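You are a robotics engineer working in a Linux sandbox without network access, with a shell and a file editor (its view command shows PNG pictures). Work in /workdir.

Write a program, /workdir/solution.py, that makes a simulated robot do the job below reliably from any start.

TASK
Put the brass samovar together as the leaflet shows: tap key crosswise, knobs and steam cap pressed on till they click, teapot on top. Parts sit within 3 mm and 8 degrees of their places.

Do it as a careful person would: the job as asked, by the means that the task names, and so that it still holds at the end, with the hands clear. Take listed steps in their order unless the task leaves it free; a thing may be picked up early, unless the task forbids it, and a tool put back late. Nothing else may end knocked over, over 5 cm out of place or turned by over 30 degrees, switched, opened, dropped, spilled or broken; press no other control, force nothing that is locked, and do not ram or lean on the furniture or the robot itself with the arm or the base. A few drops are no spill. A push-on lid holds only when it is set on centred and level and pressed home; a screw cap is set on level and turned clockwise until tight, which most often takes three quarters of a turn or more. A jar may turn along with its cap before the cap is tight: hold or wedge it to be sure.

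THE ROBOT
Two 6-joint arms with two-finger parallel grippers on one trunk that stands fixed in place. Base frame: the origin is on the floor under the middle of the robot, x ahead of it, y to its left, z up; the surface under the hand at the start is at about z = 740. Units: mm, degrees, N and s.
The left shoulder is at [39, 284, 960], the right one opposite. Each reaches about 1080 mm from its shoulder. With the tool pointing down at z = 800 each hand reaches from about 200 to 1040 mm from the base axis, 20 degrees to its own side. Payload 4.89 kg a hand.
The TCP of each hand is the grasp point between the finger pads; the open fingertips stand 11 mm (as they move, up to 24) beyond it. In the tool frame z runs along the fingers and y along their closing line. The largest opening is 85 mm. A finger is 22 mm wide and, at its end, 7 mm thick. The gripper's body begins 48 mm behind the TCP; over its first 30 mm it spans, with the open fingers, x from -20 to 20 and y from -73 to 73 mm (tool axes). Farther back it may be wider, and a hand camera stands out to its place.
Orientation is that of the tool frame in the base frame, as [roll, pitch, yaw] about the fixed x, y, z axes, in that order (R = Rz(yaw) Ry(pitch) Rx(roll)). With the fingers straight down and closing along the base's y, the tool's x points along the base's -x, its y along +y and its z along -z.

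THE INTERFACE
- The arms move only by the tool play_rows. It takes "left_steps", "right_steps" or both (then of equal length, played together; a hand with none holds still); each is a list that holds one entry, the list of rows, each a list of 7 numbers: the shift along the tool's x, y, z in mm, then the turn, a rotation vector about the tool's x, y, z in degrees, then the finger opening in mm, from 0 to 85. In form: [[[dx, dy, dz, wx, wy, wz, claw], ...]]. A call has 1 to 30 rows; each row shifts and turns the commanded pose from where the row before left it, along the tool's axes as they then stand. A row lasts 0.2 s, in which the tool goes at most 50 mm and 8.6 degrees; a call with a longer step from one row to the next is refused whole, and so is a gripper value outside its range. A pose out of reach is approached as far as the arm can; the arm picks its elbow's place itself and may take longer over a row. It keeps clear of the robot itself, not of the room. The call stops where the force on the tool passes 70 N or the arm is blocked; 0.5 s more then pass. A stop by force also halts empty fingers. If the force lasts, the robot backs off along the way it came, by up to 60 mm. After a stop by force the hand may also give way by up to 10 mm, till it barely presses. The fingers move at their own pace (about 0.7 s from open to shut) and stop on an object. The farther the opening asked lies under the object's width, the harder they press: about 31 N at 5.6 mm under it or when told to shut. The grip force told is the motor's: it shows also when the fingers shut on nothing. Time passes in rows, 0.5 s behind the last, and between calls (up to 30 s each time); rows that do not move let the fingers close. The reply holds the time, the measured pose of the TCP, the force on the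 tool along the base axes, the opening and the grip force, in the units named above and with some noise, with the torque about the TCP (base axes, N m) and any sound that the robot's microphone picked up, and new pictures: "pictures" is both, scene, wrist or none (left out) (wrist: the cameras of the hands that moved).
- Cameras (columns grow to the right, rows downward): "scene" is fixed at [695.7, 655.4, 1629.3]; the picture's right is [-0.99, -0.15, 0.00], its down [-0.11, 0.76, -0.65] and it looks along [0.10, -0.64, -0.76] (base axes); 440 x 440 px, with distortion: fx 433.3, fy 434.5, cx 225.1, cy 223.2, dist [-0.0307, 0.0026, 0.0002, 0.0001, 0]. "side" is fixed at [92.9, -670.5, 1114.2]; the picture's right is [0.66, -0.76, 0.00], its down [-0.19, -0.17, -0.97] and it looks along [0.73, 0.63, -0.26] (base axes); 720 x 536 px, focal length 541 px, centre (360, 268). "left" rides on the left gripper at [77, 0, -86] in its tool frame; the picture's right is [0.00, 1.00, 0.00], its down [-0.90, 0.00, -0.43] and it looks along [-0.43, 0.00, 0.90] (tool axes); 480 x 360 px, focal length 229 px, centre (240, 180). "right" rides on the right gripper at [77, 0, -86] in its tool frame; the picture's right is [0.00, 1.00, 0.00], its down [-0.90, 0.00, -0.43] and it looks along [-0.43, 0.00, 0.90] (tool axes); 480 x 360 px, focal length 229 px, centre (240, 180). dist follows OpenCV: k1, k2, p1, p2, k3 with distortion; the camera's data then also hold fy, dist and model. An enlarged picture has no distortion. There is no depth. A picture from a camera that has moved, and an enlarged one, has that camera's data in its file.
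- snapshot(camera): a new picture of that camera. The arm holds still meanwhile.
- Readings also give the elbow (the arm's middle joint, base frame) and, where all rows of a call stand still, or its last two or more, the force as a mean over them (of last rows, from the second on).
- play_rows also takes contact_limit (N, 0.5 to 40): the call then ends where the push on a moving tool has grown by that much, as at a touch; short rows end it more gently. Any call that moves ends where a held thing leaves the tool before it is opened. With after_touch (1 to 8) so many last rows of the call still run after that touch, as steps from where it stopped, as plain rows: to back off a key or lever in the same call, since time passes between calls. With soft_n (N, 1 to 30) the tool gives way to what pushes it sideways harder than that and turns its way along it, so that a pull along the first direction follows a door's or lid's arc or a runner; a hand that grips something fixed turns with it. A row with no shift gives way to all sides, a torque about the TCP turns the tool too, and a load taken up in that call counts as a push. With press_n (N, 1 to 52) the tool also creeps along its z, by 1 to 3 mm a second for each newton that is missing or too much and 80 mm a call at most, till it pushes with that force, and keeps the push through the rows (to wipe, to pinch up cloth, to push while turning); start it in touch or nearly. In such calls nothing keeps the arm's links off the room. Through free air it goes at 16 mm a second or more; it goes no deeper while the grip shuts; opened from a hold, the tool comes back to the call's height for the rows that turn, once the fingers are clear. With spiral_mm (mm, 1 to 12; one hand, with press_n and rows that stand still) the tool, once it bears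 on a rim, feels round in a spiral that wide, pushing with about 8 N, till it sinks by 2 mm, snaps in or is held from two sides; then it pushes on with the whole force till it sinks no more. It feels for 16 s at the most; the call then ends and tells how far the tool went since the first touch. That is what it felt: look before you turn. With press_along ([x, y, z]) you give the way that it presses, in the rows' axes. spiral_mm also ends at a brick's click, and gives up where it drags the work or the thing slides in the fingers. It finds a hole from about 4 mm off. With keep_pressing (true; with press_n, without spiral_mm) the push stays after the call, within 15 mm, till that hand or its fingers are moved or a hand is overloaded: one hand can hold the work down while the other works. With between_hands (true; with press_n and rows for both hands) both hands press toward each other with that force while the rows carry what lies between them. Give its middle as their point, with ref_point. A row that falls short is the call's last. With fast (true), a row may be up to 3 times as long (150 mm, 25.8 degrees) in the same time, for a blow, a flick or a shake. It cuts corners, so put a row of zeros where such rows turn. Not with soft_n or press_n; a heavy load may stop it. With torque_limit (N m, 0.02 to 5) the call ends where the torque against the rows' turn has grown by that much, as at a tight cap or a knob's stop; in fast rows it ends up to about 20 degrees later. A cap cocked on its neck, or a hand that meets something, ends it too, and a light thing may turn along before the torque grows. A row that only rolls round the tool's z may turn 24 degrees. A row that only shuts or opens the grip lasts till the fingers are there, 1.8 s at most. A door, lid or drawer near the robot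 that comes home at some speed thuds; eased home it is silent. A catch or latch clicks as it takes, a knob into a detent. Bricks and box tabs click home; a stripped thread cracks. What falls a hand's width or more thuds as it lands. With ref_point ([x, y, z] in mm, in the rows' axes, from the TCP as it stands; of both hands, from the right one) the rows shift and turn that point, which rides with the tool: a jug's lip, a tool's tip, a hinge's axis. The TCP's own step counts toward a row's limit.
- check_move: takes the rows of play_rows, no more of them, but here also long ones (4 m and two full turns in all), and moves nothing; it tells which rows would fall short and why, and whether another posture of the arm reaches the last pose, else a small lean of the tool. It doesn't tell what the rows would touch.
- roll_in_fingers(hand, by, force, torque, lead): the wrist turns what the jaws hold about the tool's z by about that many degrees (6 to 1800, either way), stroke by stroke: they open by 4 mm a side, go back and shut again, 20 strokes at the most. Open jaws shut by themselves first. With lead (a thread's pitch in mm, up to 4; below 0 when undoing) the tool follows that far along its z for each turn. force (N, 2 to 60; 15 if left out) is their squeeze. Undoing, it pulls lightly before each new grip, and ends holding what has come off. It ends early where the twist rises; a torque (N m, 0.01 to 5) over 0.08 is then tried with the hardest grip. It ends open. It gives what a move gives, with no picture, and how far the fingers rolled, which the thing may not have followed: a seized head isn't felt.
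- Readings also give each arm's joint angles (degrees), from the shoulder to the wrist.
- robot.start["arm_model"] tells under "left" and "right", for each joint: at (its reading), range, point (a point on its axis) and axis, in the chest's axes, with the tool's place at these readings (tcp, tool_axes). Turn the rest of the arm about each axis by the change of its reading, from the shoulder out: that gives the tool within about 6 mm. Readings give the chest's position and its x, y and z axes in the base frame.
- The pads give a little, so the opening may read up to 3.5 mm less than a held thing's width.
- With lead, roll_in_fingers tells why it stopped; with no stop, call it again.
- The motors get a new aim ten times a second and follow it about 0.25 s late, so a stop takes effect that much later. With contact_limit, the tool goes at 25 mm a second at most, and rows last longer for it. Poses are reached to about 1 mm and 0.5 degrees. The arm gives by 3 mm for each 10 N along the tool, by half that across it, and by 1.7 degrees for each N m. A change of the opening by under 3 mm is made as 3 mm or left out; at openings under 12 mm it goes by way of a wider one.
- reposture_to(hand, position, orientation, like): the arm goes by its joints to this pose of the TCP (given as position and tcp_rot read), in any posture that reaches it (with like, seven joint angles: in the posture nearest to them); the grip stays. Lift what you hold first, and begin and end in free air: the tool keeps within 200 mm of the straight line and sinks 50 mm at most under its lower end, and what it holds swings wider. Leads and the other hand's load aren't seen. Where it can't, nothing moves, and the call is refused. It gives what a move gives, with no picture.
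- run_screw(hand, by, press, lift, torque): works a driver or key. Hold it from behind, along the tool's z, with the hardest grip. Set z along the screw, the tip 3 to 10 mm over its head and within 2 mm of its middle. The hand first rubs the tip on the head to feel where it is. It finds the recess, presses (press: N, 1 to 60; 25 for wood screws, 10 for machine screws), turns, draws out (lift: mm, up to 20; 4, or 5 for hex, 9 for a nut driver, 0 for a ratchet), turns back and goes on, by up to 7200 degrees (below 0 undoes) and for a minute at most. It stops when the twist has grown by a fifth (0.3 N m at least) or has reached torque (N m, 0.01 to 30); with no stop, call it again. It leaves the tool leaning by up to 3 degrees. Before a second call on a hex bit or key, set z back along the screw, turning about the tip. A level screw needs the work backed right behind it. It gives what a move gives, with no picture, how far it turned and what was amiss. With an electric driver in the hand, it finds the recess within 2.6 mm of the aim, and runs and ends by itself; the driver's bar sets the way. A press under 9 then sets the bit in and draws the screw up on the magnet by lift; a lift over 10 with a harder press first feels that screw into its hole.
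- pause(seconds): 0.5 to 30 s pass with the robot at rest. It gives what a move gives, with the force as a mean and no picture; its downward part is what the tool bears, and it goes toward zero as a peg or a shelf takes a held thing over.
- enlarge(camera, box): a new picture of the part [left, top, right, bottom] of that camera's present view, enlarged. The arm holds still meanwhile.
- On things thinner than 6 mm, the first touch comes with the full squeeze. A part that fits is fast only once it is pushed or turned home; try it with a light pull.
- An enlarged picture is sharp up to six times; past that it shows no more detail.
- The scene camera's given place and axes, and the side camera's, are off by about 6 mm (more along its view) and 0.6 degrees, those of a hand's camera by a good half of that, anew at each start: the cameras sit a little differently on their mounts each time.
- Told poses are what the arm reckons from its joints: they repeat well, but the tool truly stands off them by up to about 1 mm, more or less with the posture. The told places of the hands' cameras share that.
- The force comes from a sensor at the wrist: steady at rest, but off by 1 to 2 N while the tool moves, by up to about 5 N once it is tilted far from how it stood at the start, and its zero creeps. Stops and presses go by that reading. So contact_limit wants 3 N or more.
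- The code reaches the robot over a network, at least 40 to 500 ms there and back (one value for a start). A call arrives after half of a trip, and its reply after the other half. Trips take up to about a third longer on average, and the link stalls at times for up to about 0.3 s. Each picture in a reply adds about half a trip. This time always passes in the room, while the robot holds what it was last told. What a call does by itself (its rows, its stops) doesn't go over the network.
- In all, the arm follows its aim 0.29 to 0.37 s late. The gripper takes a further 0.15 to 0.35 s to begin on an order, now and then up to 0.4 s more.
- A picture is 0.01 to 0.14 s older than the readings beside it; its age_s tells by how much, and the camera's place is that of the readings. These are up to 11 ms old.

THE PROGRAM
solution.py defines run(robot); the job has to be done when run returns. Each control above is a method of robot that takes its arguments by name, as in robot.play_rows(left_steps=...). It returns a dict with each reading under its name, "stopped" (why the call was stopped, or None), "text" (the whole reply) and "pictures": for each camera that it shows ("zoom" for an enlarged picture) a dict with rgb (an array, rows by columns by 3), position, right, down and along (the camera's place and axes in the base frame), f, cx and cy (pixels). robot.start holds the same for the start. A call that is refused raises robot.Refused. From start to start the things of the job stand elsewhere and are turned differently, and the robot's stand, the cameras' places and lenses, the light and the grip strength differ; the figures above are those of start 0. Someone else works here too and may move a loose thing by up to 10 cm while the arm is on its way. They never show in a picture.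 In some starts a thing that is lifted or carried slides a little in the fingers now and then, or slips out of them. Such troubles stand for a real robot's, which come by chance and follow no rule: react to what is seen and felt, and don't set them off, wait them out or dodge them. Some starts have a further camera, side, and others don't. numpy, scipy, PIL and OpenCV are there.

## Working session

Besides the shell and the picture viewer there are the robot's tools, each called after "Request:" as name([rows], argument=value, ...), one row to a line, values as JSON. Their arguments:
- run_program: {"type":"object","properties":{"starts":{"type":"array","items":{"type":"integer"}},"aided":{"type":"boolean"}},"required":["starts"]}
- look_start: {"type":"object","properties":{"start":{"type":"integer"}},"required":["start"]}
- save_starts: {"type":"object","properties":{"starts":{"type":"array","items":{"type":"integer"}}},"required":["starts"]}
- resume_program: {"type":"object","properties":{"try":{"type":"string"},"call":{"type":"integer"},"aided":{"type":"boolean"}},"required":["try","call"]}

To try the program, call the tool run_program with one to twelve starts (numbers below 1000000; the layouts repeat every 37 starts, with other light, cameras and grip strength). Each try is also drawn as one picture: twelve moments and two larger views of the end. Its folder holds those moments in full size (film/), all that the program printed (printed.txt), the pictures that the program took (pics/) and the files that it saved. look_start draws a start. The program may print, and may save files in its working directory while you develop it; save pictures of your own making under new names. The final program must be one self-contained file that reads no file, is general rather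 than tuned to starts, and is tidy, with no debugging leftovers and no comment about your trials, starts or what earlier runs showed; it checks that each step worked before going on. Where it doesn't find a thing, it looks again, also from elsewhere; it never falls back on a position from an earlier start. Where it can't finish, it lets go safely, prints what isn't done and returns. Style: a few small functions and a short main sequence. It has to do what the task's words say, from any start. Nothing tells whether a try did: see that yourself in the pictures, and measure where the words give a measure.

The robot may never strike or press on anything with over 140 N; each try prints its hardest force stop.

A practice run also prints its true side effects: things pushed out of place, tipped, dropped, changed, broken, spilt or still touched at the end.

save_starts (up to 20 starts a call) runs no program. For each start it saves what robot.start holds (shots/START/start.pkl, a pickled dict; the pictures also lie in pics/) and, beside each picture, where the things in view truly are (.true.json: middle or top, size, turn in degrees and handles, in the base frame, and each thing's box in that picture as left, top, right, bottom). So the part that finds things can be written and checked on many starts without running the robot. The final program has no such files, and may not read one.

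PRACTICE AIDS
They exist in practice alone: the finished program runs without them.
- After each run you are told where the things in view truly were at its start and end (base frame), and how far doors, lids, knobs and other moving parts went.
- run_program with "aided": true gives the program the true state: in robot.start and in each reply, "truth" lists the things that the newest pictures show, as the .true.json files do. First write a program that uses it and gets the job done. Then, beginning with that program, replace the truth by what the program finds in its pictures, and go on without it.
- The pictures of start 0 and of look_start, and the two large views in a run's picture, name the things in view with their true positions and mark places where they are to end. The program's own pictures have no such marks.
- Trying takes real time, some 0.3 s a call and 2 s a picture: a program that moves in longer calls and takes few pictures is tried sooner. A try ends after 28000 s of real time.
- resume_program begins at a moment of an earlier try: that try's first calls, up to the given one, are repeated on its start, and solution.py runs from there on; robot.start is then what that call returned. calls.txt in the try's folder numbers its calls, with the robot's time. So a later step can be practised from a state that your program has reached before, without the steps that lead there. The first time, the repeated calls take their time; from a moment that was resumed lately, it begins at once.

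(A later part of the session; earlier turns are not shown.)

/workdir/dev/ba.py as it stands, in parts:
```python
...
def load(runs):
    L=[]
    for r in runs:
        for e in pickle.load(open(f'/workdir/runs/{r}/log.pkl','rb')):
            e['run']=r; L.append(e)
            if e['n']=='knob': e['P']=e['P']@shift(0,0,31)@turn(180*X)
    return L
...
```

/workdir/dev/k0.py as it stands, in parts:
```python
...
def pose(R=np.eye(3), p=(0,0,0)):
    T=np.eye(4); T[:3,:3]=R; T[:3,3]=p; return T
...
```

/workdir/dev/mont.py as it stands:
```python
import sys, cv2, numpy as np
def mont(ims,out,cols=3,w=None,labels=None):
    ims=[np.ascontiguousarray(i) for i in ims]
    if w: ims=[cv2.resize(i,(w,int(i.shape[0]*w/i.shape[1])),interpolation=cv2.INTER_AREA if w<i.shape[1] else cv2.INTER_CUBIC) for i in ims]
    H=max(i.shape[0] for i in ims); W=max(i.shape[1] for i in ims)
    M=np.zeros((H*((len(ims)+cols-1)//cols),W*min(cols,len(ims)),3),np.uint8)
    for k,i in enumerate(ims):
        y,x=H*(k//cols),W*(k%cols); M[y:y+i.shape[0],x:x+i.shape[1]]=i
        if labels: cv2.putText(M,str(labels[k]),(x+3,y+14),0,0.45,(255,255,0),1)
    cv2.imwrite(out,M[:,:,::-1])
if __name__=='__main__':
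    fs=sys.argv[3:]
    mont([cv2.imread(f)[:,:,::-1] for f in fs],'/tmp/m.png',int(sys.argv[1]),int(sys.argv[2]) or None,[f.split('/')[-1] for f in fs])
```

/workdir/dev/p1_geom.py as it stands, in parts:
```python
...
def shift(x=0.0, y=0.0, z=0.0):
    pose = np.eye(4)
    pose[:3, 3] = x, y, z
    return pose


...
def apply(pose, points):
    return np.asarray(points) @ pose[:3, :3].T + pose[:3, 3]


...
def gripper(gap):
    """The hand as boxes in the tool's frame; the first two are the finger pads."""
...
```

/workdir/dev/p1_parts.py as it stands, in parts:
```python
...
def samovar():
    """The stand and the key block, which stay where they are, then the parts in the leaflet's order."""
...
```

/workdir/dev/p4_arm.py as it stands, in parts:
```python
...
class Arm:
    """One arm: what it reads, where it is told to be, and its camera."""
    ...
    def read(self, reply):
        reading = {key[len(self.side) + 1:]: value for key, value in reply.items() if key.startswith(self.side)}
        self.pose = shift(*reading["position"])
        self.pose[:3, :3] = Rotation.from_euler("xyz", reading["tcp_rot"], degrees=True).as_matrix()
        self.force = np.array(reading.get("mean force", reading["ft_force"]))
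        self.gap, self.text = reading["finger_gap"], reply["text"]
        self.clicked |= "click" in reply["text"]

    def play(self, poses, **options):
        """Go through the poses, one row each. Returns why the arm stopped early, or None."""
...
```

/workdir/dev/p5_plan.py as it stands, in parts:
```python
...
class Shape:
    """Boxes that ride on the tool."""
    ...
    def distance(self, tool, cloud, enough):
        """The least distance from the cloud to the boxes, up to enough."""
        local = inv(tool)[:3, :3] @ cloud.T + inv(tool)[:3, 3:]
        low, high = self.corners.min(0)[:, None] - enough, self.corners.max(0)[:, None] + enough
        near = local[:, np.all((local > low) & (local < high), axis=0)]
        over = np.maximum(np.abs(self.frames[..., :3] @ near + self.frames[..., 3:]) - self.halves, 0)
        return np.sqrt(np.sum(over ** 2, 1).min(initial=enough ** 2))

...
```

```bash
cd /workdir; cat runs/011_start0/dbg.txt | cut -c1-250 | grep -v '^left_\|^chest\|^right_joint\|^right_elbow'
```

```text
t: 463.5
right_position: [911.9, -50.8, 991.5]
right_tcp_rot: [179.8, 19.8, -157.8]
right_ft_force: [0.2, 1.2, -0.3]
right_mean force: [0.39, 0.9, -0.17]
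right_torque: [-0.14, 0.01, -0.05]
right_finger_gap: 31.7
right_grasp_force: 0.0
False [ 912.3  -50.8 1001.2] [917.5 -48.9 965.3]
[912.8 -50.6 999.7] [  3.7 -10.5   1.5] [-0.5 -0.5  0.3] ["right joints allow a turn about the tool's z of: [180.0, -160.0]"]
[912.9 -50.6 998.7] [  3.7 -10.5   1.5] [-0.5 -0.5  0.1] ["right joints allow a turn about the tool's z of: [180.0, -160.0]"]
[912.8 -50.7 996.9] [  3.8 -10.5   1.5] [-0.3 -0.2  0.1] ["right joints allow a turn about the tool's z of: [180.0, -160.0]"]
[912.8 -50.5 995. ] [  3.8 -10.5   1.5] [-0.2 -0.3 -0. ] ["right joints allow a turn about the tool's z of: [180.0, -160.0]"]
[913.9 -50.3 994.1] [  3.8 -10.5   1.5] [-0.3 -0.2  0.1] ["right joints allow a turn about the tool's z of: [180.0, -160.0]"]
[913.8 -50.4 991.9] [  3.8 -10.5   1.5] [-0.4 -0.3  0.2] ["right joints allow a turn about the tool's z of: [180.0, -160.0]"]
[913.5 -50.4 991.2] [  3.8 -10.5   1.5] [-0.6 -0.3  0.4] ["right joints allow a turn about the tool's z of: [180.0, -160.0]"]
[913.8 -50.3 989.3] [  3.7 -10.5   1.5] [-0.5 -0.2  0.4] ["right joints allow a turn about the tool's z of: [180.0, -160.0]"]
[914.7 -50.3 988. ] [  3.7 -10.5   1.5] [-0.3 -0.1  0.5] ["right joints allow a turn about the tool's z of: [180.0, -160.0]"]
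[915.  -50.4 986.2] [  3.8 -10.5   1.5] [-0.4 -0.2  0.5] ["right joints allow a turn about the tool's z of: [180.0, -160.0]"]
[914.7 -50.1 985.3] [  3.8 -10.5   1.5] [-0.3 -0.4  0.5] ["right joints allow a turn about the tool's z of: [180.0, -160.0]"]
[914.6 -50.2 983.3] [  3.8 -10.5   1.4] [-0.2 -0.3  0.2] ["right joints allow a turn about the tool's z of: [180.0, -160.0]"]
[915.4 -49.4 982.1] [  3.8 -10.5   1.5] [-0.2 -0.5  0.4] ["right joints allow a turn about the tool's z of: [180.0, -160.0]"]
[915.3 -49.3 980.9] [  3.8 -10.5   1.5] [-0.1 -0.4  0.3] ["right joints allow a turn about the tool's z of: [180.0, -160.0]"]
[915.3 -49.3 978.6] [  3.8 -10.5   1.5] [-0.2 -0.1  0.3] ["right joints allow a turn about the tool's z of: [180.0, -160.0]"]
[916.4 -49.2 977.5] [  3.8 -10.5   1.5] [-0.1 -0.5  0.2] ["right joints allow a turn about the tool's z of: [180.0, -160.0]"]
[916.4 -49.3 976. ] [  3.8 -10.5   1.5] [-0.4 -0.5  0.4] ["right joints allow a turn about the tool's z of: [180.0, -160.0]"]
[916.4 -49.1 974.9] [  3.8 -10.5   1.5] [-0.5 -0.5  0.2] ["right joints allow a turn about the tool's z of: [180.0, -160.0]"]
[916.1 -49.  972.6] [  3.8 -10.5   1.5] [-0.1 -0.5  0.3] ["right joints allow a turn about the tool's z of: [180.0, -160.0]"]
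[917.1 -49.2 971.6] [  3.8 -10.5   1.5] [-0.2 -0.5  0.5] ["right joints allow a turn about the tool's z of: [180.0, -160.0]"]
[917.3 -49.2 969.7] [  3.8 -10.5   1.5] [-0.2 -0.4  0.4] ["right joints allow a turn about the tool's z of: [180.0, -160.0]"]
[917.2 -49.  968.8] [  3.8 -10.5   1.5] [-0.2 -0.2  0.3] ["right joints allow a turn about the tool's z of: [180.0, -160.0]"]
[918.  -48.8 966.7] [  3.8 -10.5   1.5] [-0.2 -0.2  0.4] ["right joints allow a turn about the tool's z of: [180.0, -160.0]"]
[918.2 -48.9 965.8] [  3.8 -10.5   1.5] [-0.3 -0.3  0.3] ["right joints allow a turn about the tool's z of: [180.0, -160.0]"]
[918.  -48.9 965.2] [  3.8 -10.5   1.5] [ 0.2 -0.2  2.1] ["right joints allow a turn about the tool's z of: [180.0, -160.0]"]
[918.2 -48.9 965.1] [  3.7 -10.5   1.5] [-1.6 -0.6  4.3] ["right joints allow a turn about the tool's z of: [180.0, -160.0]"]
[918.4 -48.9 965. ] [  3.8 -10.5   1.5] [-1.5 -0.6  7.5] ["right joints allow a turn about the tool's z of: [180.0, -160.0]"]
[918.1 -48.9 965. ] [  3.9 -10.7   1.5] [-0.7 -0.5  9.1] ["right joints allow a turn about the tool's z of: [180.0, -160.0]"]
[918.5 -48.6 964.9] [  3.8 -10.8   1.5] [-0.9 -2.  12. ] ["right joints allow a turn about the tool's z of: [180.0, -160.0]"]
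[918.9 -48.7 964.8] [  3.8 -10.9   1.5] [-1.1 -1.1 13.6] ["right joints allow a turn about the tool's z of: [180.0, -160.0]"]
[918.9 -48.8 964.7] [  3.8 -11.    1.5] [-0.8 -0.7 16.3] ["right joints allow a turn about the tool's z of: [180.0, -160.0]"]
[918.7 -48.8 964.8] [  3.9 -10.9   1.5] [-0.6 -0.5 18.4] ["right joints allow a turn about the tool's z of: [180.0, -160.0]"]
[919.2 -48.7 964.7] [  3.9 -11.    1.5] [-0.6 -0.5 19.5] ["right joints allow a turn about the tool's z of: [180.0, -160.0]"]
[919.3 -48.7 964.6] [  3.9 -11.1   1.5] [-0.3 -0.5 23. ] ["right joints allow a turn about the tool's z of: [180.0, -160.0]"]
[919.9 -48.8 964.5] [  3.9 -11.2   1.5] [-0.1 -0.5 23.9] ["right joints allow a turn about the tool's z of: [180.0, -160.0]"]
[919.8 -48.8 964.4] [  4.  -11.3   1.5] [ 0.3 -0.3 27.8] ["right joints allow a turn about the tool's z of: [180.0, -160.0]"]
[920.7 -48.7 964.5] [  4.  -11.4   1.5] [ 0.4 -0.5 28.5] ["right joints allow a turn about the tool's z of: [180.0, -160.0]"]
[920.8 -48.7 964.5] [  4.  -11.5   1.5] [ 0.9 -0.3 31.9] ["right joints allow a turn about the tool's z of: [180.0, -160.0]"]
[920.9 -48.7 964.4] [  4.1 -11.6   1.5] [ 1.1 -0.3 33.7] ["right joints allow a turn about the tool's z of: [180.0, -160.0]"]
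[922.  -48.7 964.1] [  4.1 -11.6   1.5] [ 1.2 -0.3 34.1] ["right joints allow a turn about the tool's z of: [180.0, -160.0]"]
t: 538.2
right_position: [922.0, -48.7, 964.1]
right_tcp_rot: [-179.7, 12.3, -158.5]
right_ft_force: [1.9, 0.4, 34.3]
right_mean force: [1.67, 0.39, 34.34]
right_torque: [-0.07, 0.06, 0.04]
right_finger_gap: 0.0
right_grasp_force: 21.0
right joints allow a turn about the tool's z of: [180.0, -160.0]
True [871.9 -99.3 969.5] [871.5 -98.8 970.6]
[871.9 -99.3 969.5] [ 0.3 -0.1 -0.2] [-0.4 -0.2  3.7] ["right joints allow a turn about the tool's z of: [180.0, -160.0]"]
[871.8 -99.3 969.5] [ 0.2 -0.2 -0.2] [-0.6 -0.3  5.6] ["right joints allow a turn about the tool's z of: [180.0, -160.0]"]
[871.8 -99.4 969.5] [ 0.2 -0.2 -0.2] [-0.6 -0.3  8.7] ["right joints allow a turn about the tool's z of: [180.0, -160.0]"]
[871.8 -99.4 969.4] [ 0.2 -0.3 -0.2] [-0.6 -0.3 10.8] ["right joints allow a turn about the tool's z of: [180.0, -160.0]"]
[871.8 -99.4 969.4] [ 0.2 -0.3 -0.2] [-0.5 -0.3 12.5] ["right joints allow a turn about the tool's z of: [180.0, -160.0]"]
[871.7 -99.4 969.4] [ 0.3 -0.4 -0.2] [-0.3 -0.3 15.7] ["right joints allow a turn about the tool's z of: [180.0, -160.0]"]
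[871.7 -99.5 969.4] [ 0.3 -0.4 -0.2] [-0.3 -0.4 17.4] ["right joints allow a turn about the tool's z of: [180.0, -160.0]"]
[871.7 -99.7 969.3] [ 0.3 -0.5 -0.2] [-0.5 -0.6 20.2] ["right joints allow a turn about the tool's z of: [180.0, -160.0]"]
[871.7 -99.8 969.3] [ 0.3 -0.6 -0.2] [-0.7 -0.7 21.7] ["right joints allow a turn about the tool's z of: [180.0, -160.0]"]
[871.6 -99.6 969.3] [ 0.3 -0.8 -0.2] [ 0.2 -0.9 24.5] ["right joints allow a turn about the tool's z of: [180.0, -160.0]"]
[ 871.4 -100.3  969.2] [ 0.3 -0.8 -0.2] [ 0.7 -1.3 26.3] ["right joints allow a turn about the tool's z of: [180.0, -160.0]"]
[ 871.8 -100.7  969.1] [ 0.3 -0.8 -0.2] [-1.1 -1.5 29.5] ["right joints allow a turn about the tool's z of: [180.0, -160.0]"]
[ 871.4 -100.4  969.2] [ 0.2 -1.  -0.2] [ 0.5 -1.8 31.6] ["right joints allow a turn about the tool's z of: [180.0, -160.0]"]
[ 871.7 -101.2  969.2] [ 0.3 -0.9 -0.2] [-1.3 -2.1 34.5] ["right joints allow a turn about the tool's z of: [180.0, -160.0]"]
[ 871.3 -101.2  969.2] [ 0.3 -1.1 -0.2] [-0.  -2.3 36.6] ["right joints allow a turn about the tool's z of: [180.0, -160.0]"]
[ 871.7 -102.   969.1] [ 0.3 -1.1 -0.2] [-1.3 -2.5 39.6] ["right joints allow a turn about the tool's z of: [180.0, -160.0]"]
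[ 871.3 -102.1  969.1] [ 0.3 -1.2 -0.2] [-0.7 -2.7 41.7] ["right joints allow a turn about the tool's z of: [180.0, -160.0]"]
[ 871.1 -102.2  969. ] [ 0.3 -1.3 -0.2] [-0.3 -3.  43.7] ["right joints allow a turn about the tool's z of: [180.0, -160.0]"]
[ 871.  -102.7  968.9] [ 0.3 -1.4 -0.2] [-0.5 -3.4 46.8] ["right joints allow a turn about the tool's z of: [180.0, -160.0]"]
[ 871.3 -103.5  968.7] [ 0.3 -1.5 -0.2] [-0.7 -3.8 48.4] ["right joints allow a turn about the tool's z of: [180.0, -160.0]"]
[ 871.3 -104.2  968.7] [ 0.4 -1.6 -0.2] [-0.7 -4.3 51.1] ["right joints allow a turn about the tool's z of: [180.0, -160.0]"]
t: 586.3
right_position: [871.3, -104.2, 968.7]
right_tcp_rot: [-179.8, 1.6, -160.2]
right_ft_force: [-0.1, -4.4, 51.5]
right_mean force: [-0.26, -4.34, 51.61]
right_torque: [-0.05, 0.1, 0.05]
right_finger_gap: 0.0
right_grasp_force: 20.9
right joints allow a turn about the tool's z of: [180.0, -160.0]
False [866.1 -78.3 982.6] [867.5  -2.6 970.6]
[866.2 -78.5 980.3] [ 0.  -0.6  0.1] [0.2 0.4 0.3] ["right joints allow a turn about the tool's z of: [180.0, -170.0]"]
[866.3 -78.3 979.4] [ 0.  -0.6  0.1] [0.3 0.4 0.3] ["right joints allow a turn about the tool's z of: [180.0, -170.0]"]
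[866.3 -78.3 977.3] [ 0.  -0.6  0.1] [0.1 0.6 0.7] ["right joints allow a turn about the tool's z of: [180.0, -170.0]"]
[866.3 -78.5 976.3] [ 0.  -0.6  0.1] [0.4 0.4 0.6] ["right joints allow a turn about the tool's z of: [180.0, -170.0]"]
[866.3 -78.4 974.6] [ 0.  -0.6  0.1] [0.  0.5 0.4] ["right joints allow a turn about the tool's z of: [180.0, -170.0]"]
[866.1 -78.4 973.4] [ 0.  -0.6  0.1] [0.2 0.4 0.5] ["right joints allow a turn about the tool's z of: [180.0, -170.0]"]
[866.3 -78.4 971.7] [ 0.  -0.6  0.1] [0.1 0.3 1.8] ["right joints allow a turn about the tool's z of: [180.0, -170.0]"]
[866.2 -78.4 971.5] [ 0.1 -0.7  0.1] [-0.3  0.1  4.4] ["right joints allow a turn about the tool's z of: [180.0, -170.0]"]
[866.2 -78.4 971.2] [ 0.1 -0.7  0.1] [-0.7 -0.1  6. ] ["right joints allow a turn about the tool's z of: [180.0, -170.0]"]
[866.1 -78.4 971.3] [ 0.2 -0.8  0.1] [-1.1 -0.3  7.8] ["right joints allow a turn about the tool's z of: [180.0, -170.0]"]
[866.1 -78.4 970.8] [ 0.2 -0.9  0.1] [-1.2 -0.4 10.5] ["right joints allow a turn about the tool's z of: [180.0, -170.0]"]
[866.7 -79.7 966.6] [-0.1 -0.9 -0. ] [ 0.6 -3.1  9. ] ["right joints allow a turn about the tool's z of: [180.0, -170.0]"]
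[866.8 -80.5 966.4] [ 0.1 -0.7 -0. ] [-0.  -3.3  8.1] ["right joints allow a turn about the tool's z of: [180.0, -170.0]"]
[866.8 -80.5 966.4] [ 0.1 -0.8 -0. ] [-0.5 -2.3 10.2] ["right joints allow a turn about the tool's z of: [180.0, -170.0]"]
[866.8 -80.5 966.4] [ 0.2 -0.9 -0. ] [-1.  -2.5 13.5] ["right joints allow a turn about the tool's z of: [180.0, -170.0]"]
[866.8 -80.5 966.4] [ 0.2 -0.9 -0. ] [-1.4 -2.7 15. ] ["right joints allow a turn about the tool's z of: [180.0, -170.0]"]
[866.1 -82.  964.4] [ 0.2 -0.9  0.1] [-3.1 -4.7 13.5] ["right joints allow a turn about the tool's z of: [180.0, -170.0]"]
t: 629.3
right_position: [866.1, -82.0, 964.4]
right_tcp_rot: [-179.9, 0.9, -159.9]
right_ft_force: [-3.1, -5.0, 13.5]
right_mean force: [-3.1, -5.21, 13.59]
right_torque: [0.08, 0.07, 0.06]
right_finger_gap: 0.0
right_grasp_force: 24.6
right joints allow a turn about the tool's z of: [180.0, -170.0]
```

```bash
cd /workdir/dev; cat > x1.py <<'E'

np.set_printoptions(precision=1, suppress=True, linewidth=200)
def run(robot):
    f = open('dbg.txt', 'w')
    arm = Arm.__new__(Arm); arm.robot, arm.side, arm.clicked = robot, 'right', False
    arm.read(robot.pause(seconds=0.5)); arm.aim, arm.opening = arm.pose, 0.0
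    rest = arm.force
    def odd(): return [l for l in arm.text.split('\n') if not l.startswith(('left', 'right_', 'right joints', 'chest', 't:'))]
    arm.play([shift(z=-5) @ arm.aim] * 4)
    for _ in range(32):
        push = arm.force - rest
        if push[2] > 19: break
        arm.play([shift(*0.12 * push[:2], -0.8) @ arm.aim] * 4)
        print(arm.pose[:3, 3], arm.force - rest, odd(), file=f)
    arm.play([shift(z=8) @ arm.aim] * 4); print(arm.pose[:3, 3], arm.force - rest, odd(), file=f)
    for _ in range(10):
        arm.play([shift(z=1.2) @ arm.aim] * 4)
        print(arm.pose[:3, 3], arm.force - rest, odd(), file=f)
    f.close()
E
cat p1_geom.py p1_parts.py p2_fit.py p3_find.py p4_arm.py x1.py > ../solution.py
```

```text
(no output)
```

Request:
resume_program(try="010_start0", call=141)

```text
start 0: the program ran to its end; ended at 338 s after 42 calls; force stops 0; side effects: sv knob is still touched; picture: runs/012_start0/film.png
truly, at the start (base frame, mm): fire grate middle [833.0, 65.0, 755.0], turned 27.0 degrees; samovar urn middle [908.0, 328.0, 824.0], turned 173.0 degrees; tap key middle [961.0, 39.0, 768.0], turned 58.0 degrees; samovar lid middle [943.0, -240.0, 753.0], turned 20.0 degrees; samovar crown middle [789.0, -356.0, 756.0], turned 8.0 degrees; small teapot middle [949.0, -401.0, 773.0], turned -150.0 degrees; small teapot lid middle [735.0, 313.0, 755.0], turned 77.0 degrees; lid knob middle [812.0, -151.0, 751.0], turned -128.0 degrees; lid knob middle [746.0, -268.0, 751.0], turned -176.0 degrees; steam cap middle [668.0, -45.0, 748.0], turned 137.0 degrees; key block middle [705.0, 180.0, 753.0], turned -90.0 degrees; samovar stand middle [870.0, -50.0, 767.0], turned -90.0 degrees
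truly, at the end (base frame, mm): fire grate middle [870.0, -51.0, 785.0], turned 17.0 degrees; samovar urn middle [842.0, -52.0, 865.0], turned -88.0 degrees; tap key middle [780.0, -53.0, 848.0], turned 92.0 degrees; samovar lid middle [870.0, -50.0, 927.0], turned -88.0 degrees; samovar crown middle [789.0, -356.0, 756.0], turned 8.0 degrees; small teapot middle [949.0, -401.0, 773.0], turned -150.0 degrees; small teapot lid middle [735.0, 313.0, 755.0], turned 77.0 degrees; lid knob middle [871.0, -98.0, 939.0], turned -154.0 degrees; lid knob middle [746.0, -268.0, 751.0], turned -176.0 degrees; steam cap middle [668.0, -45.0, 748.0], turned 137.0 degrees; samovar stand middle [870.0, -50.0, 767.0], turned -90.0 degrees; key block middle [705.0, 180.0, 753.0], turned -90.0 degrees; leaflet middle [1171.0, -327.0, 873.0], turned -99.0 degrees
```

```bash
cd /workdir; cat runs/012_start0/dbg.txt | cut -c1-250
```

```text
[ 858.5 -108.3  956.5] [-0.3  0.   0.1] []
[ 858.5 -108.3  956.5] [-0.3  0.   0.1] []
[ 858.6 -108.5  955.6] [-0.3 -0.2  0. ] []
[ 858.8 -108.5  954.4] [-0.3 -0.3  0.2] []
[ 858.3 -108.7  953.5] [-0.2 -0.5  0.2] []
[ 858.8 -108.8  952.5] [-0.  -0.3  0. ] []
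[ 858.8 -108.8  952.6] [ 0.1 -0.1  0. ] []
[ 858.6 -108.6  951.5] [-0.1  0.1 -0.2] []
[ 858.7 -108.6  950.7] [0.2 0.2 0. ] []
[ 858.6 -108.8  949.3] [ 0.1  0.1 -0.1] []
[ 858.6 -108.8  949.4] [ 0.   0.1 -0.1] []
[ 858.8 -108.7  948.6] [-0.   0.  -0.1] []
[ 858.7 -108.6  947.3] [-0.1  0.1 -0. ] []
[ 858.6 -108.7  947. ] [0.  0.2 2.1] []
[ 858.4 -108.8  947. ] [0.1 0.2 3.1] []
[ 858.3 -108.9  946.9] [0.  0.2 4.7] []
[ 858.2 -109.   946.9] [-0.1  0.2  6.1] []
[ 858.2 -109.1  946.9] [-0.2  0.2  6.3] []
[ 858.4 -108.8  946.8] [-0.4 -0.1  8. ] []
[ 858.4 -109.   946.8] [-0.2  0.3  9.5] []
[ 858.  -109.   946.8] [-0.2 -0.  11. ] []
[ 858.  -108.9  946.8] [-0.1  0.  12.7] []
[ 858.  -109.   946.8] [-0.2  0.1 13.2] []
[ 857.9 -109.2  946.7] [-0.1  0.1 14.8] []
[ 857.8 -109.4  946.6] [-0.1  0.1 16.6] []
[ 857.8 -109.4  946.6] [-0.1  0.  16.8] []
[ 858.  -109.3  946.4] [-0.5 -0.3 18.4] []
[ 857.9 -109.4  945.5] [-0.2  0.  18.7] ['heard: snap']
[ 857.9 -109.1  945.4] [ 0.3 -0.7 19.9] []
[ 858.2 -109.   945.6] [0.4 0.5 6.9] []
[ 858.2 -109.   945.7] [-0.2  0.2  4.6] []
[ 858.2 -109.   945.7] [-0.2  0.1  3. ] []
[ 858.5 -108.7  946.1] [-0.1 -0.1 -0.3] []
[ 858.4 -108.9  947.1] [-0.2 -0.2 -1.1] []
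[ 858.5 -108.8  948.5] [-0.1  0.2 -1.2] []
[ 858.6 -108.8  949.2] [-0.1  0.2 -1.3] []
[ 858.7 -108.8  950.7] [-0.1 -0.  -1.5] []
[ 858.2 -108.9  952. ] [-0.1  0.2 -1.7] []
[ 858.4 -108.9  953.6] [-0.1  0.1 -1.9] []
[ 858.4 -108.8  954.3] [-0.   0.1 -1.8] []
```

```bash
cd /workdir/runs/010_start0; python ../../dev/mont.py 4 400 f064.jpg f096.jpg f097.jpg f102.jpg f105.jpg f112.jpg f113.jpg f119.jpg f133.jpg f139.jpg f140.jpg f163.jpg f196.jpg f214.jpg f215.jpg f238.jpg f240.jpg f246.jpg f259.jpg f261.jpg
```

```text
(no output)
```

View /tmp/m.png

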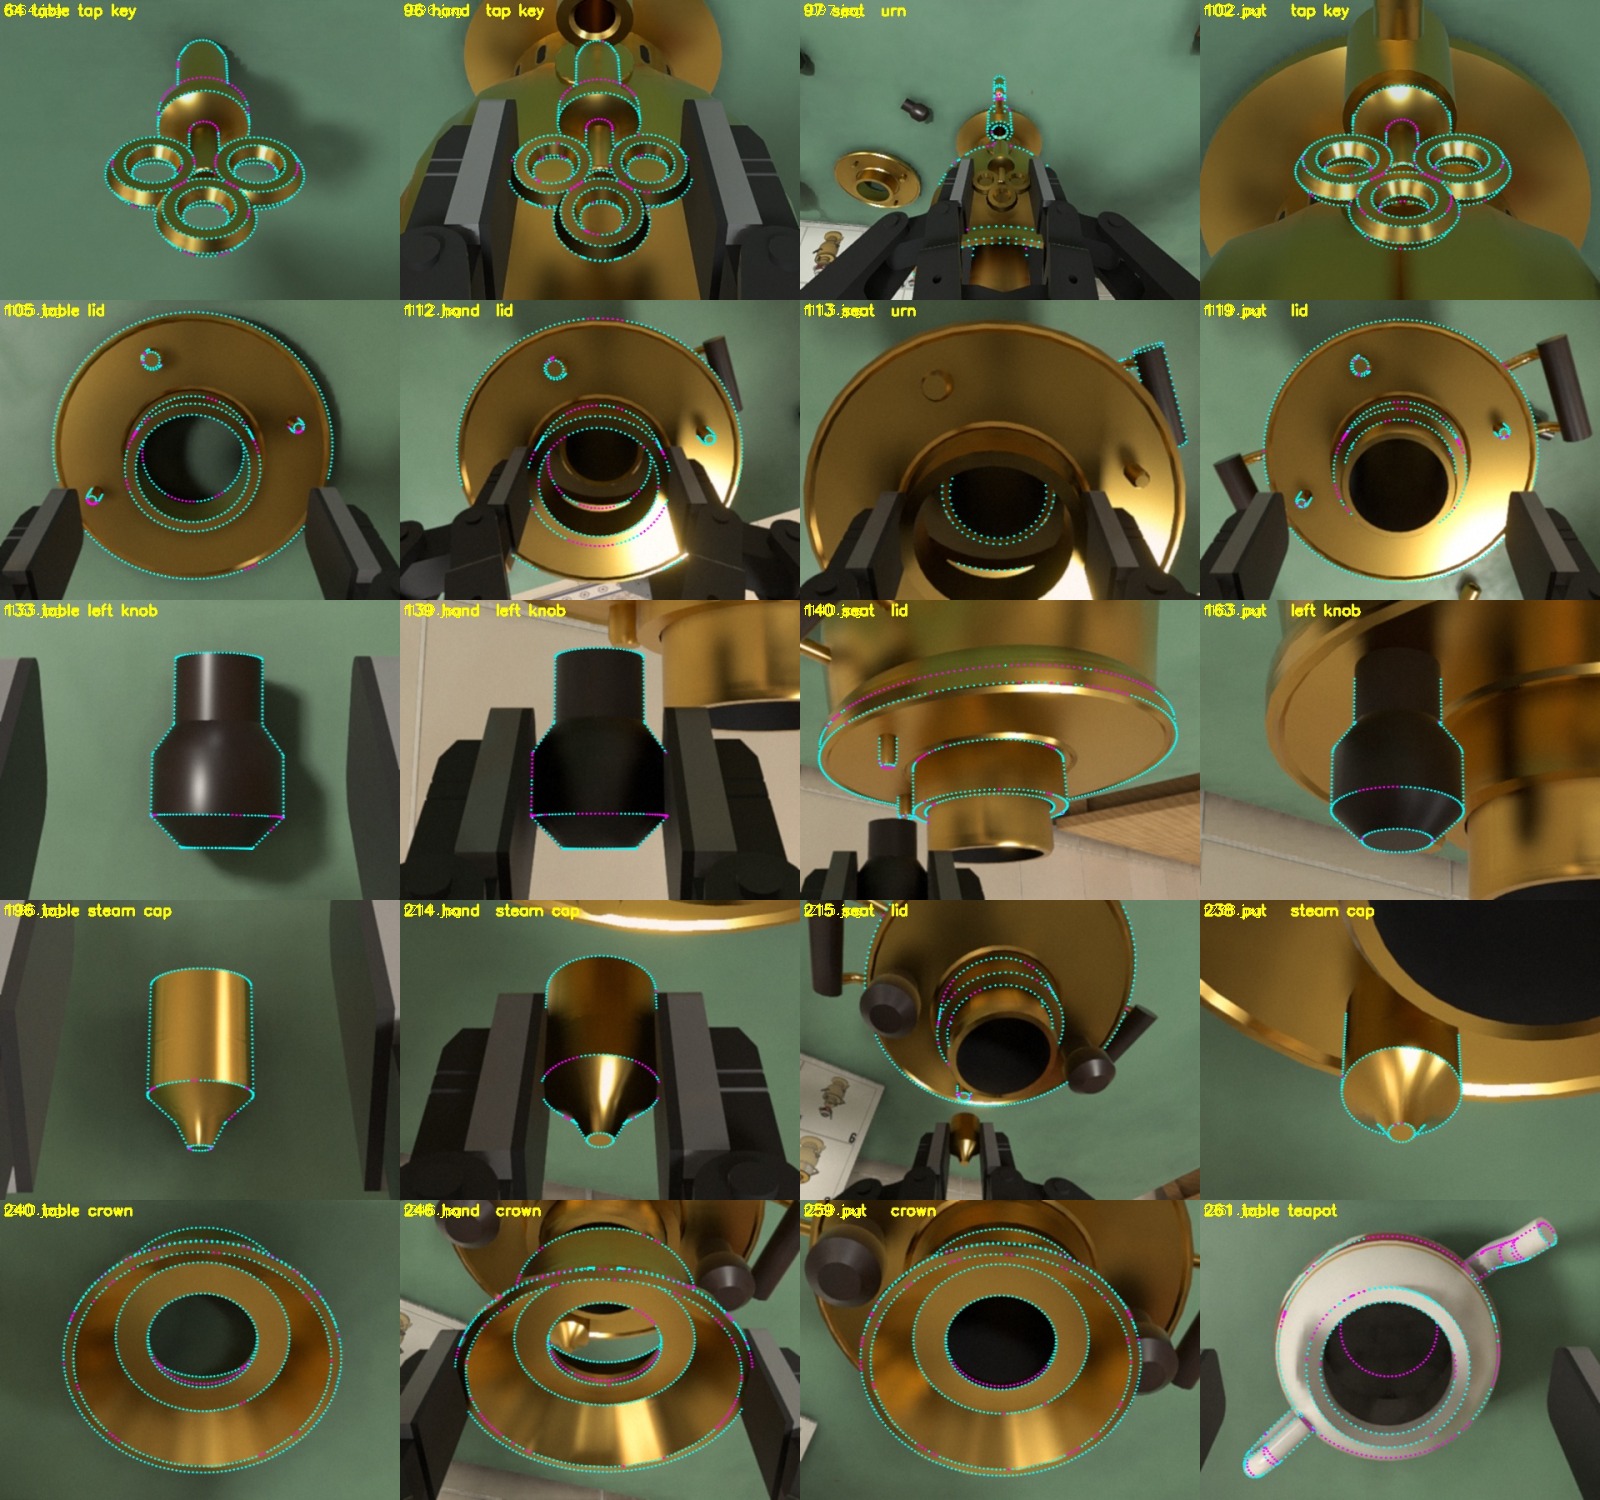

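```bash
cd /workdir/dev; cat > c1.py <<'E'
from lib import *
L=pickle.load(open('/workdir/runs/010_start0/log.pkl','rb'))
P={p.name:p for p in samovar()}
for e in L:
    if e['kind']=='blob': continue
    g=e['got']; yaw=np.degrees(np.arctan2(g[1,0],g[0,0]))
    out=f"{e['n']} {e['kind']} {e['name']} yaw {yaw:.1f}"
    if e['kind']=='table':
        sh=Shape(gripper(e['view']['gap'])); best=(99,)
        for n,pose in e['others']:
            c=apply(pose,P[n].skin)
            for z in range(0,60,5):
                best=min(best,(sh.distance(shift(z=-z)@e['view']['tool'],c,40),n,z))
        out+=f"  clearance {best}"
    print(out)
E
OMP_NUM_THREADS=1 python c1.py
```

```text
49 table grate yaw -80.0  clearance (np.float64(35.449247212704414), 'stand', 55)
55 hand  grate yaw -90.0
56 seat  stand yaw -90.0
61 put   grate yaw -90.0
64 table tap key yaw 57.9  clearance (np.float64(33.56421418284939), 'stand', 55)
70 hand  tap key yaw 89.7
76 table urn yaw 172.5  clearance (np.float64(40.0), 'crown', 0)
82 hand  urn yaw -90.4
83 seat  stand yaw -90.0
88 put   urn yaw -89.8
90 table tap key yaw -90.0  clearance (np.float64(40.0), 'crown', 0)
96 hand  tap key yaw -89.9
97 seat  urn yaw -89.8
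102 put   tap key yaw -90.0
105 table lid yaw 20.0  clearance (np.float64(29.670695456155173), 'urn', 30)
112 hand  lid yaw -89.7
113 seat  urn yaw -89.9
119 put   lid yaw -90.0
121 table left knob yaw 141.7  clearance (np.float64(0.1296310087384427), 'urn', 35)
127 hand  left knob yaw 30.0
133 table left knob yaw -150.7  clearance (np.float64(40.0), 'crown', 0)
139 hand  left knob yaw -89.7
140 seat  lid yaw -88.5
163 put   left knob yaw -88.5
165 table right knob yaw -85.9  clearance (np.float64(10.216626736124779), 'crown', 55)
171 hand  right knob yaw -88.7
172 seat  lid yaw -87.9
193 put   right knob yaw -87.9
196 table steam cap yaw -132.9  clearance (np.float64(40.0), 'crown', 0)
202 hand  steam cap yaw 0.4
208 table steam cap yaw -40.0  clearance (np.float64(5.832318164019422), 'urn', 45)
214 hand  steam cap yaw -87.4
215 seat  lid yaw -87.8
238 put   steam cap yaw -87.7
240 table crown yaw -80.0  clearance (np.float64(40.0), 'grate', 0)
246 hand  crown yaw -89.7
247 seat  urn yaw -87.7
259 put   crown yaw -87.7
261 table teapot yaw 29.4  clearance (np.float64(40.0), 'crown', 0)
268 hand  teapot yaw -88.2
```

```bash
cd /workdir/dev; cat tplan.py; cat ba.py | head -60
```

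```text
from lib import *
class FakeArm:
    def __init__(s,side): s.side=side; s.aim=s.home=shift(480,SIGN[side]*450,1120)@DOWN; s.gap=s.opening=85
def describe(side,T):
    z=T[:3,2]; q,sp,_=posture(side,T)
    return 'az%4.0f tilt%3.0f q6%5.0f sp%3.0f'%(np.degrees(np.arctan2(z[1],z[0])),angle_between(z,-Z),q[5],sp)
def layout(s):
    room=Room(); P={p.name:p for p in room.parts}
    for t in things(s):
        n=NAMES[t['name']]
        p=P[n] if n!='knob' else P['left knob'] if P['left knob'].pose is None else P['right knob']
        p.pose=truth_pose(t,p)
    if P['stand'].pose is None: P['stand'].pose=shift(870,100 if s==16 else 0,740)@turn(-90*Z)
    a,b=P['left knob'],P['right knob']
    if a.pose is not None and b.pose is not None and a.pose[1,3]<b.pose[1,3]: a.pose,b.pose=b.pose,a.pose
    room.spots=np.array([(x,y,740.) for x in range(680,1000,20) for y in range(-480,481,20)])
    return room
def trial(room,verbose=True):
    arms={k:FakeArm(k) for k in SIGN}; bad=0
    todo=[(p,True) for p in room.parts[2:3]]+[(p,False) for p in room.parts[4:]]+[(p,True) for p in room.parts[3:]]
    for p,real in todo:
        if not real and (p.pose is None or not hemmed_in(room,p,room.parts[3])): continue
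        if p.pose is None: p.pose=p.base.pose@p.seat; continue
        for leg in range(5):
            t=time.time(); seat=p.base.pose@p.seat if real else None
            try: side,g,w,goal=plan(room,p,seat); final=goal is seat
            except Trouble as e: print('   FAIL',e,p.pose[:3,3],p.pose[:3,2],p.base.pose[:3,3]); bad+=1; break
            t1=time.time()-t; a=arms[side]; arms[[k for k in SIGN if k!=side][0]].aim=arms[[k for k in SIGN if k!=side][0]].home
            up=shift(z=HOVER); a.gap=85
            r1=route(side,a.aim,up@p.pose@g,Shape(gripper(85)),room.cloud()); a.aim=up@p.pose@g; a.gap=a.opening=w
            load=[Block(-p.box.half,p.box.half,inv(g)@p.box.frame)]
            r2=route(side,a.aim,shift(z=p.entry+18)@goal@g,loaded(p,inv(g),w),room.cloud(p)); a.aim=up@goal@g; a.opening=85
            c=apply(inv(g),[0,0,(p.holds[0][0]+p.holds[0][1])/2])
            if verbose or not final or r1 is None or r2 is None: print('  %-10s %-5s %s w%2.0f d%4.1f e%3.0f | %s | %s | %s %s  %.1fs %.1fs'%(p.name,side,'seat' if final else 'ASIDE' if not real else 'REST' if goal[2,2]>.9 else 'LIE ',w,finger_tip(w)-c[2],c[0],describe(side,p.pose@g),describe(side,goal@g),r1 if r1 is None else len(r1),r2 if r2 is None else len(r2),t1,time.time()-t-t1),flush=True)
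            p.pose=goal
            if final or not real: break
        if real: p.pose=p.base.pose@p.seat
if __name__=='__main__':
    for s in map(int,sys.argv[1:]):
        room=layout(s); print(s,room.parts[0].pose[:2,3]); trial(room,len(sys.argv)<4)
from ov import *
import scipy.sparse as sp, scipy.sparse.linalg as spl, copy, os
def mkview(e,mount,fs=1.0,dT=np.eye(4)):
    return View(dict(rgb=e['rgb'],f=e['f']*fs,cx=e['c'][0]+.5,cy=e['c'][1]+.5),e['T']@dT,mount,e['gap'])
def load(runs):
    L=[]
    for r in runs:
        for e in pickle.load(open(f'/workdir/runs/{r}/log.pkl','rb')):
            e['run']=r; L.append(e)
            if e['n']=='knob': e['P']=e['P']@shift(0,0,31)@turn(180*X)
    return L
def bundle(L,M,state=None,iters=(3,2,2,1.5,1.5,1.5),free_model=True,vs=.25,zs=.15):
    if state is None:
        mounts={(e['run'],e['side']):e['mount'] for e in L}; poses={(e['run'],e['i']):e['P'] for e in L}
        state=dict(mounts=mounts,poses=poses,dT=[np.zeros(6) for e in L],fs=1.0,first=True)
    mounts,poses=state['mounts'],state['poses']
    for it,blur in enumerate(iters):
        idx={}; n=[0]; pri=[]; pm=[]
        def var(key,sig,mean=None):
            if key not in idx:
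                idx[key]=np.arange(n[0],n[0]+len(sig)); n[0]+=len(sig); pri.extend(sig); pm.extend(np.zeros(len(sig)) if mean is None else mean)
            return idx[key]
        rows=[]; sup=[]
        for k,e in enumerate(L):
            S=M[e['n']]; P=poses[e['run'],e['i']]; v=mkview(e,mounts[e['run'],e['side']],state['fs'],nudge(state['dT'][k]))
            Q=P
            try:
                if state['first']: Q,s=fit([v],S,P,np.array([2.5,2.5,2.5,0,0,1.0]))
                pr=Probes(v,S,Q)
            except Trouble: continue
            off,w=pr.match(np.zeros(len(pr.points)),blur); sup.append((e['n'],w.mean()))
            off=off+np.sum((pr.pixels-v.project(apply(P@inv(Q),pr.points)))*pr.across,1)
            ly=P[2,2]<.5
            cols=[];J=[]
            zt=0 if ly else TABLE-P[2,3]
            cols.append(var(('p',e['run'],e['i']),[9,9,3 if ly else zs,3 if ly else .01,3 if ly else .01,5],[0,0,zt,0,0,0])); J.append(pr.rates(shift(*P[:3,3])))
            cols.append(var(('m',e['run'],e['side']),[5,5,5,1,1,1])); J.append(-pr.rates(v.camera))
            cols.append(var(('t',k),[vs]*3+[.04]*3,-state['dT'][k])); J.append(-pr.rates(v.tool))
            cols.append(var('f',[.01 if free_model else 1e-6])); J.append(np.sum((pr.pixels-v.centre)*pr.across,1)[:,None])
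            if free_model:
                loc=apply(inv(Q),pr.points); G=pr.rates(Q)[:,:3]; done=np.zeros(len(loc),bool)
                for si,s in enumerate(S):
                    if not isinstance(s,Lathe): continue
                    l=apply(inv(s.frame),loc); rz=np.c_[np.hypot(l[:,0],l[:,1]),l[:,2]]
                    t=np.clip(np.sum((rz[:,None]-s.corners[:-1])*s.sides,2)/np.sum(s.sides**2,1),0,1)
                    d=norm(rz[:,None]-s.corners[:-1]-t[...,None]*s.sides,axis=2); j=d.argmin(1); on=(d.min(1)<1e-3)&~done; done|=on
                    t=t[np.arange(len(j)),j]; Gl=G@s.frame[:3,:3]
                    gr=np.sum(Gl[:,:2]*l[:,:2],1)/np.maximum(rz[:,0],1e-6); gz=Gl[:,2]
                    A=np.zeros((len(loc),len(s.corners),2)); ar=np.arange(len(j))
                    for jj,ww in ((j,1-t),(j+1,t)):
                        A[ar,jj,0]+=ww*gr*on; A[ar,jj,1]+=ww*gz*on
                    rod=len(s.corners)==4
                    sig=np.full(s.corners.shape,.25 if not rod else 1e-4); sig[s.corners[:,0]==0,0]=1e-4
                    if si==0: sig[s.corners[:,1]==0,1]=1e-4
                    cols.append(var(('c',e['n'],si),list(sig.ravel()))); J.append(A.reshape(len(loc),-1))
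                    if si: cols.append(var(('o',e['n'],si),[.3]*3)); J.append(G*on[:,None])
            rows.append((np.concatenate(cols),np.hstack(J),off,w))
        N=n[0]; H=np.diag(1/np.array(pri)**2); b=np.array(pm)/np.array(pri)**2
        for c,J,o,w in rows:
            H[np.ix_(c,c)]+=.1*J.T*w@J; b[c]+=.1*J.T*w@o
```

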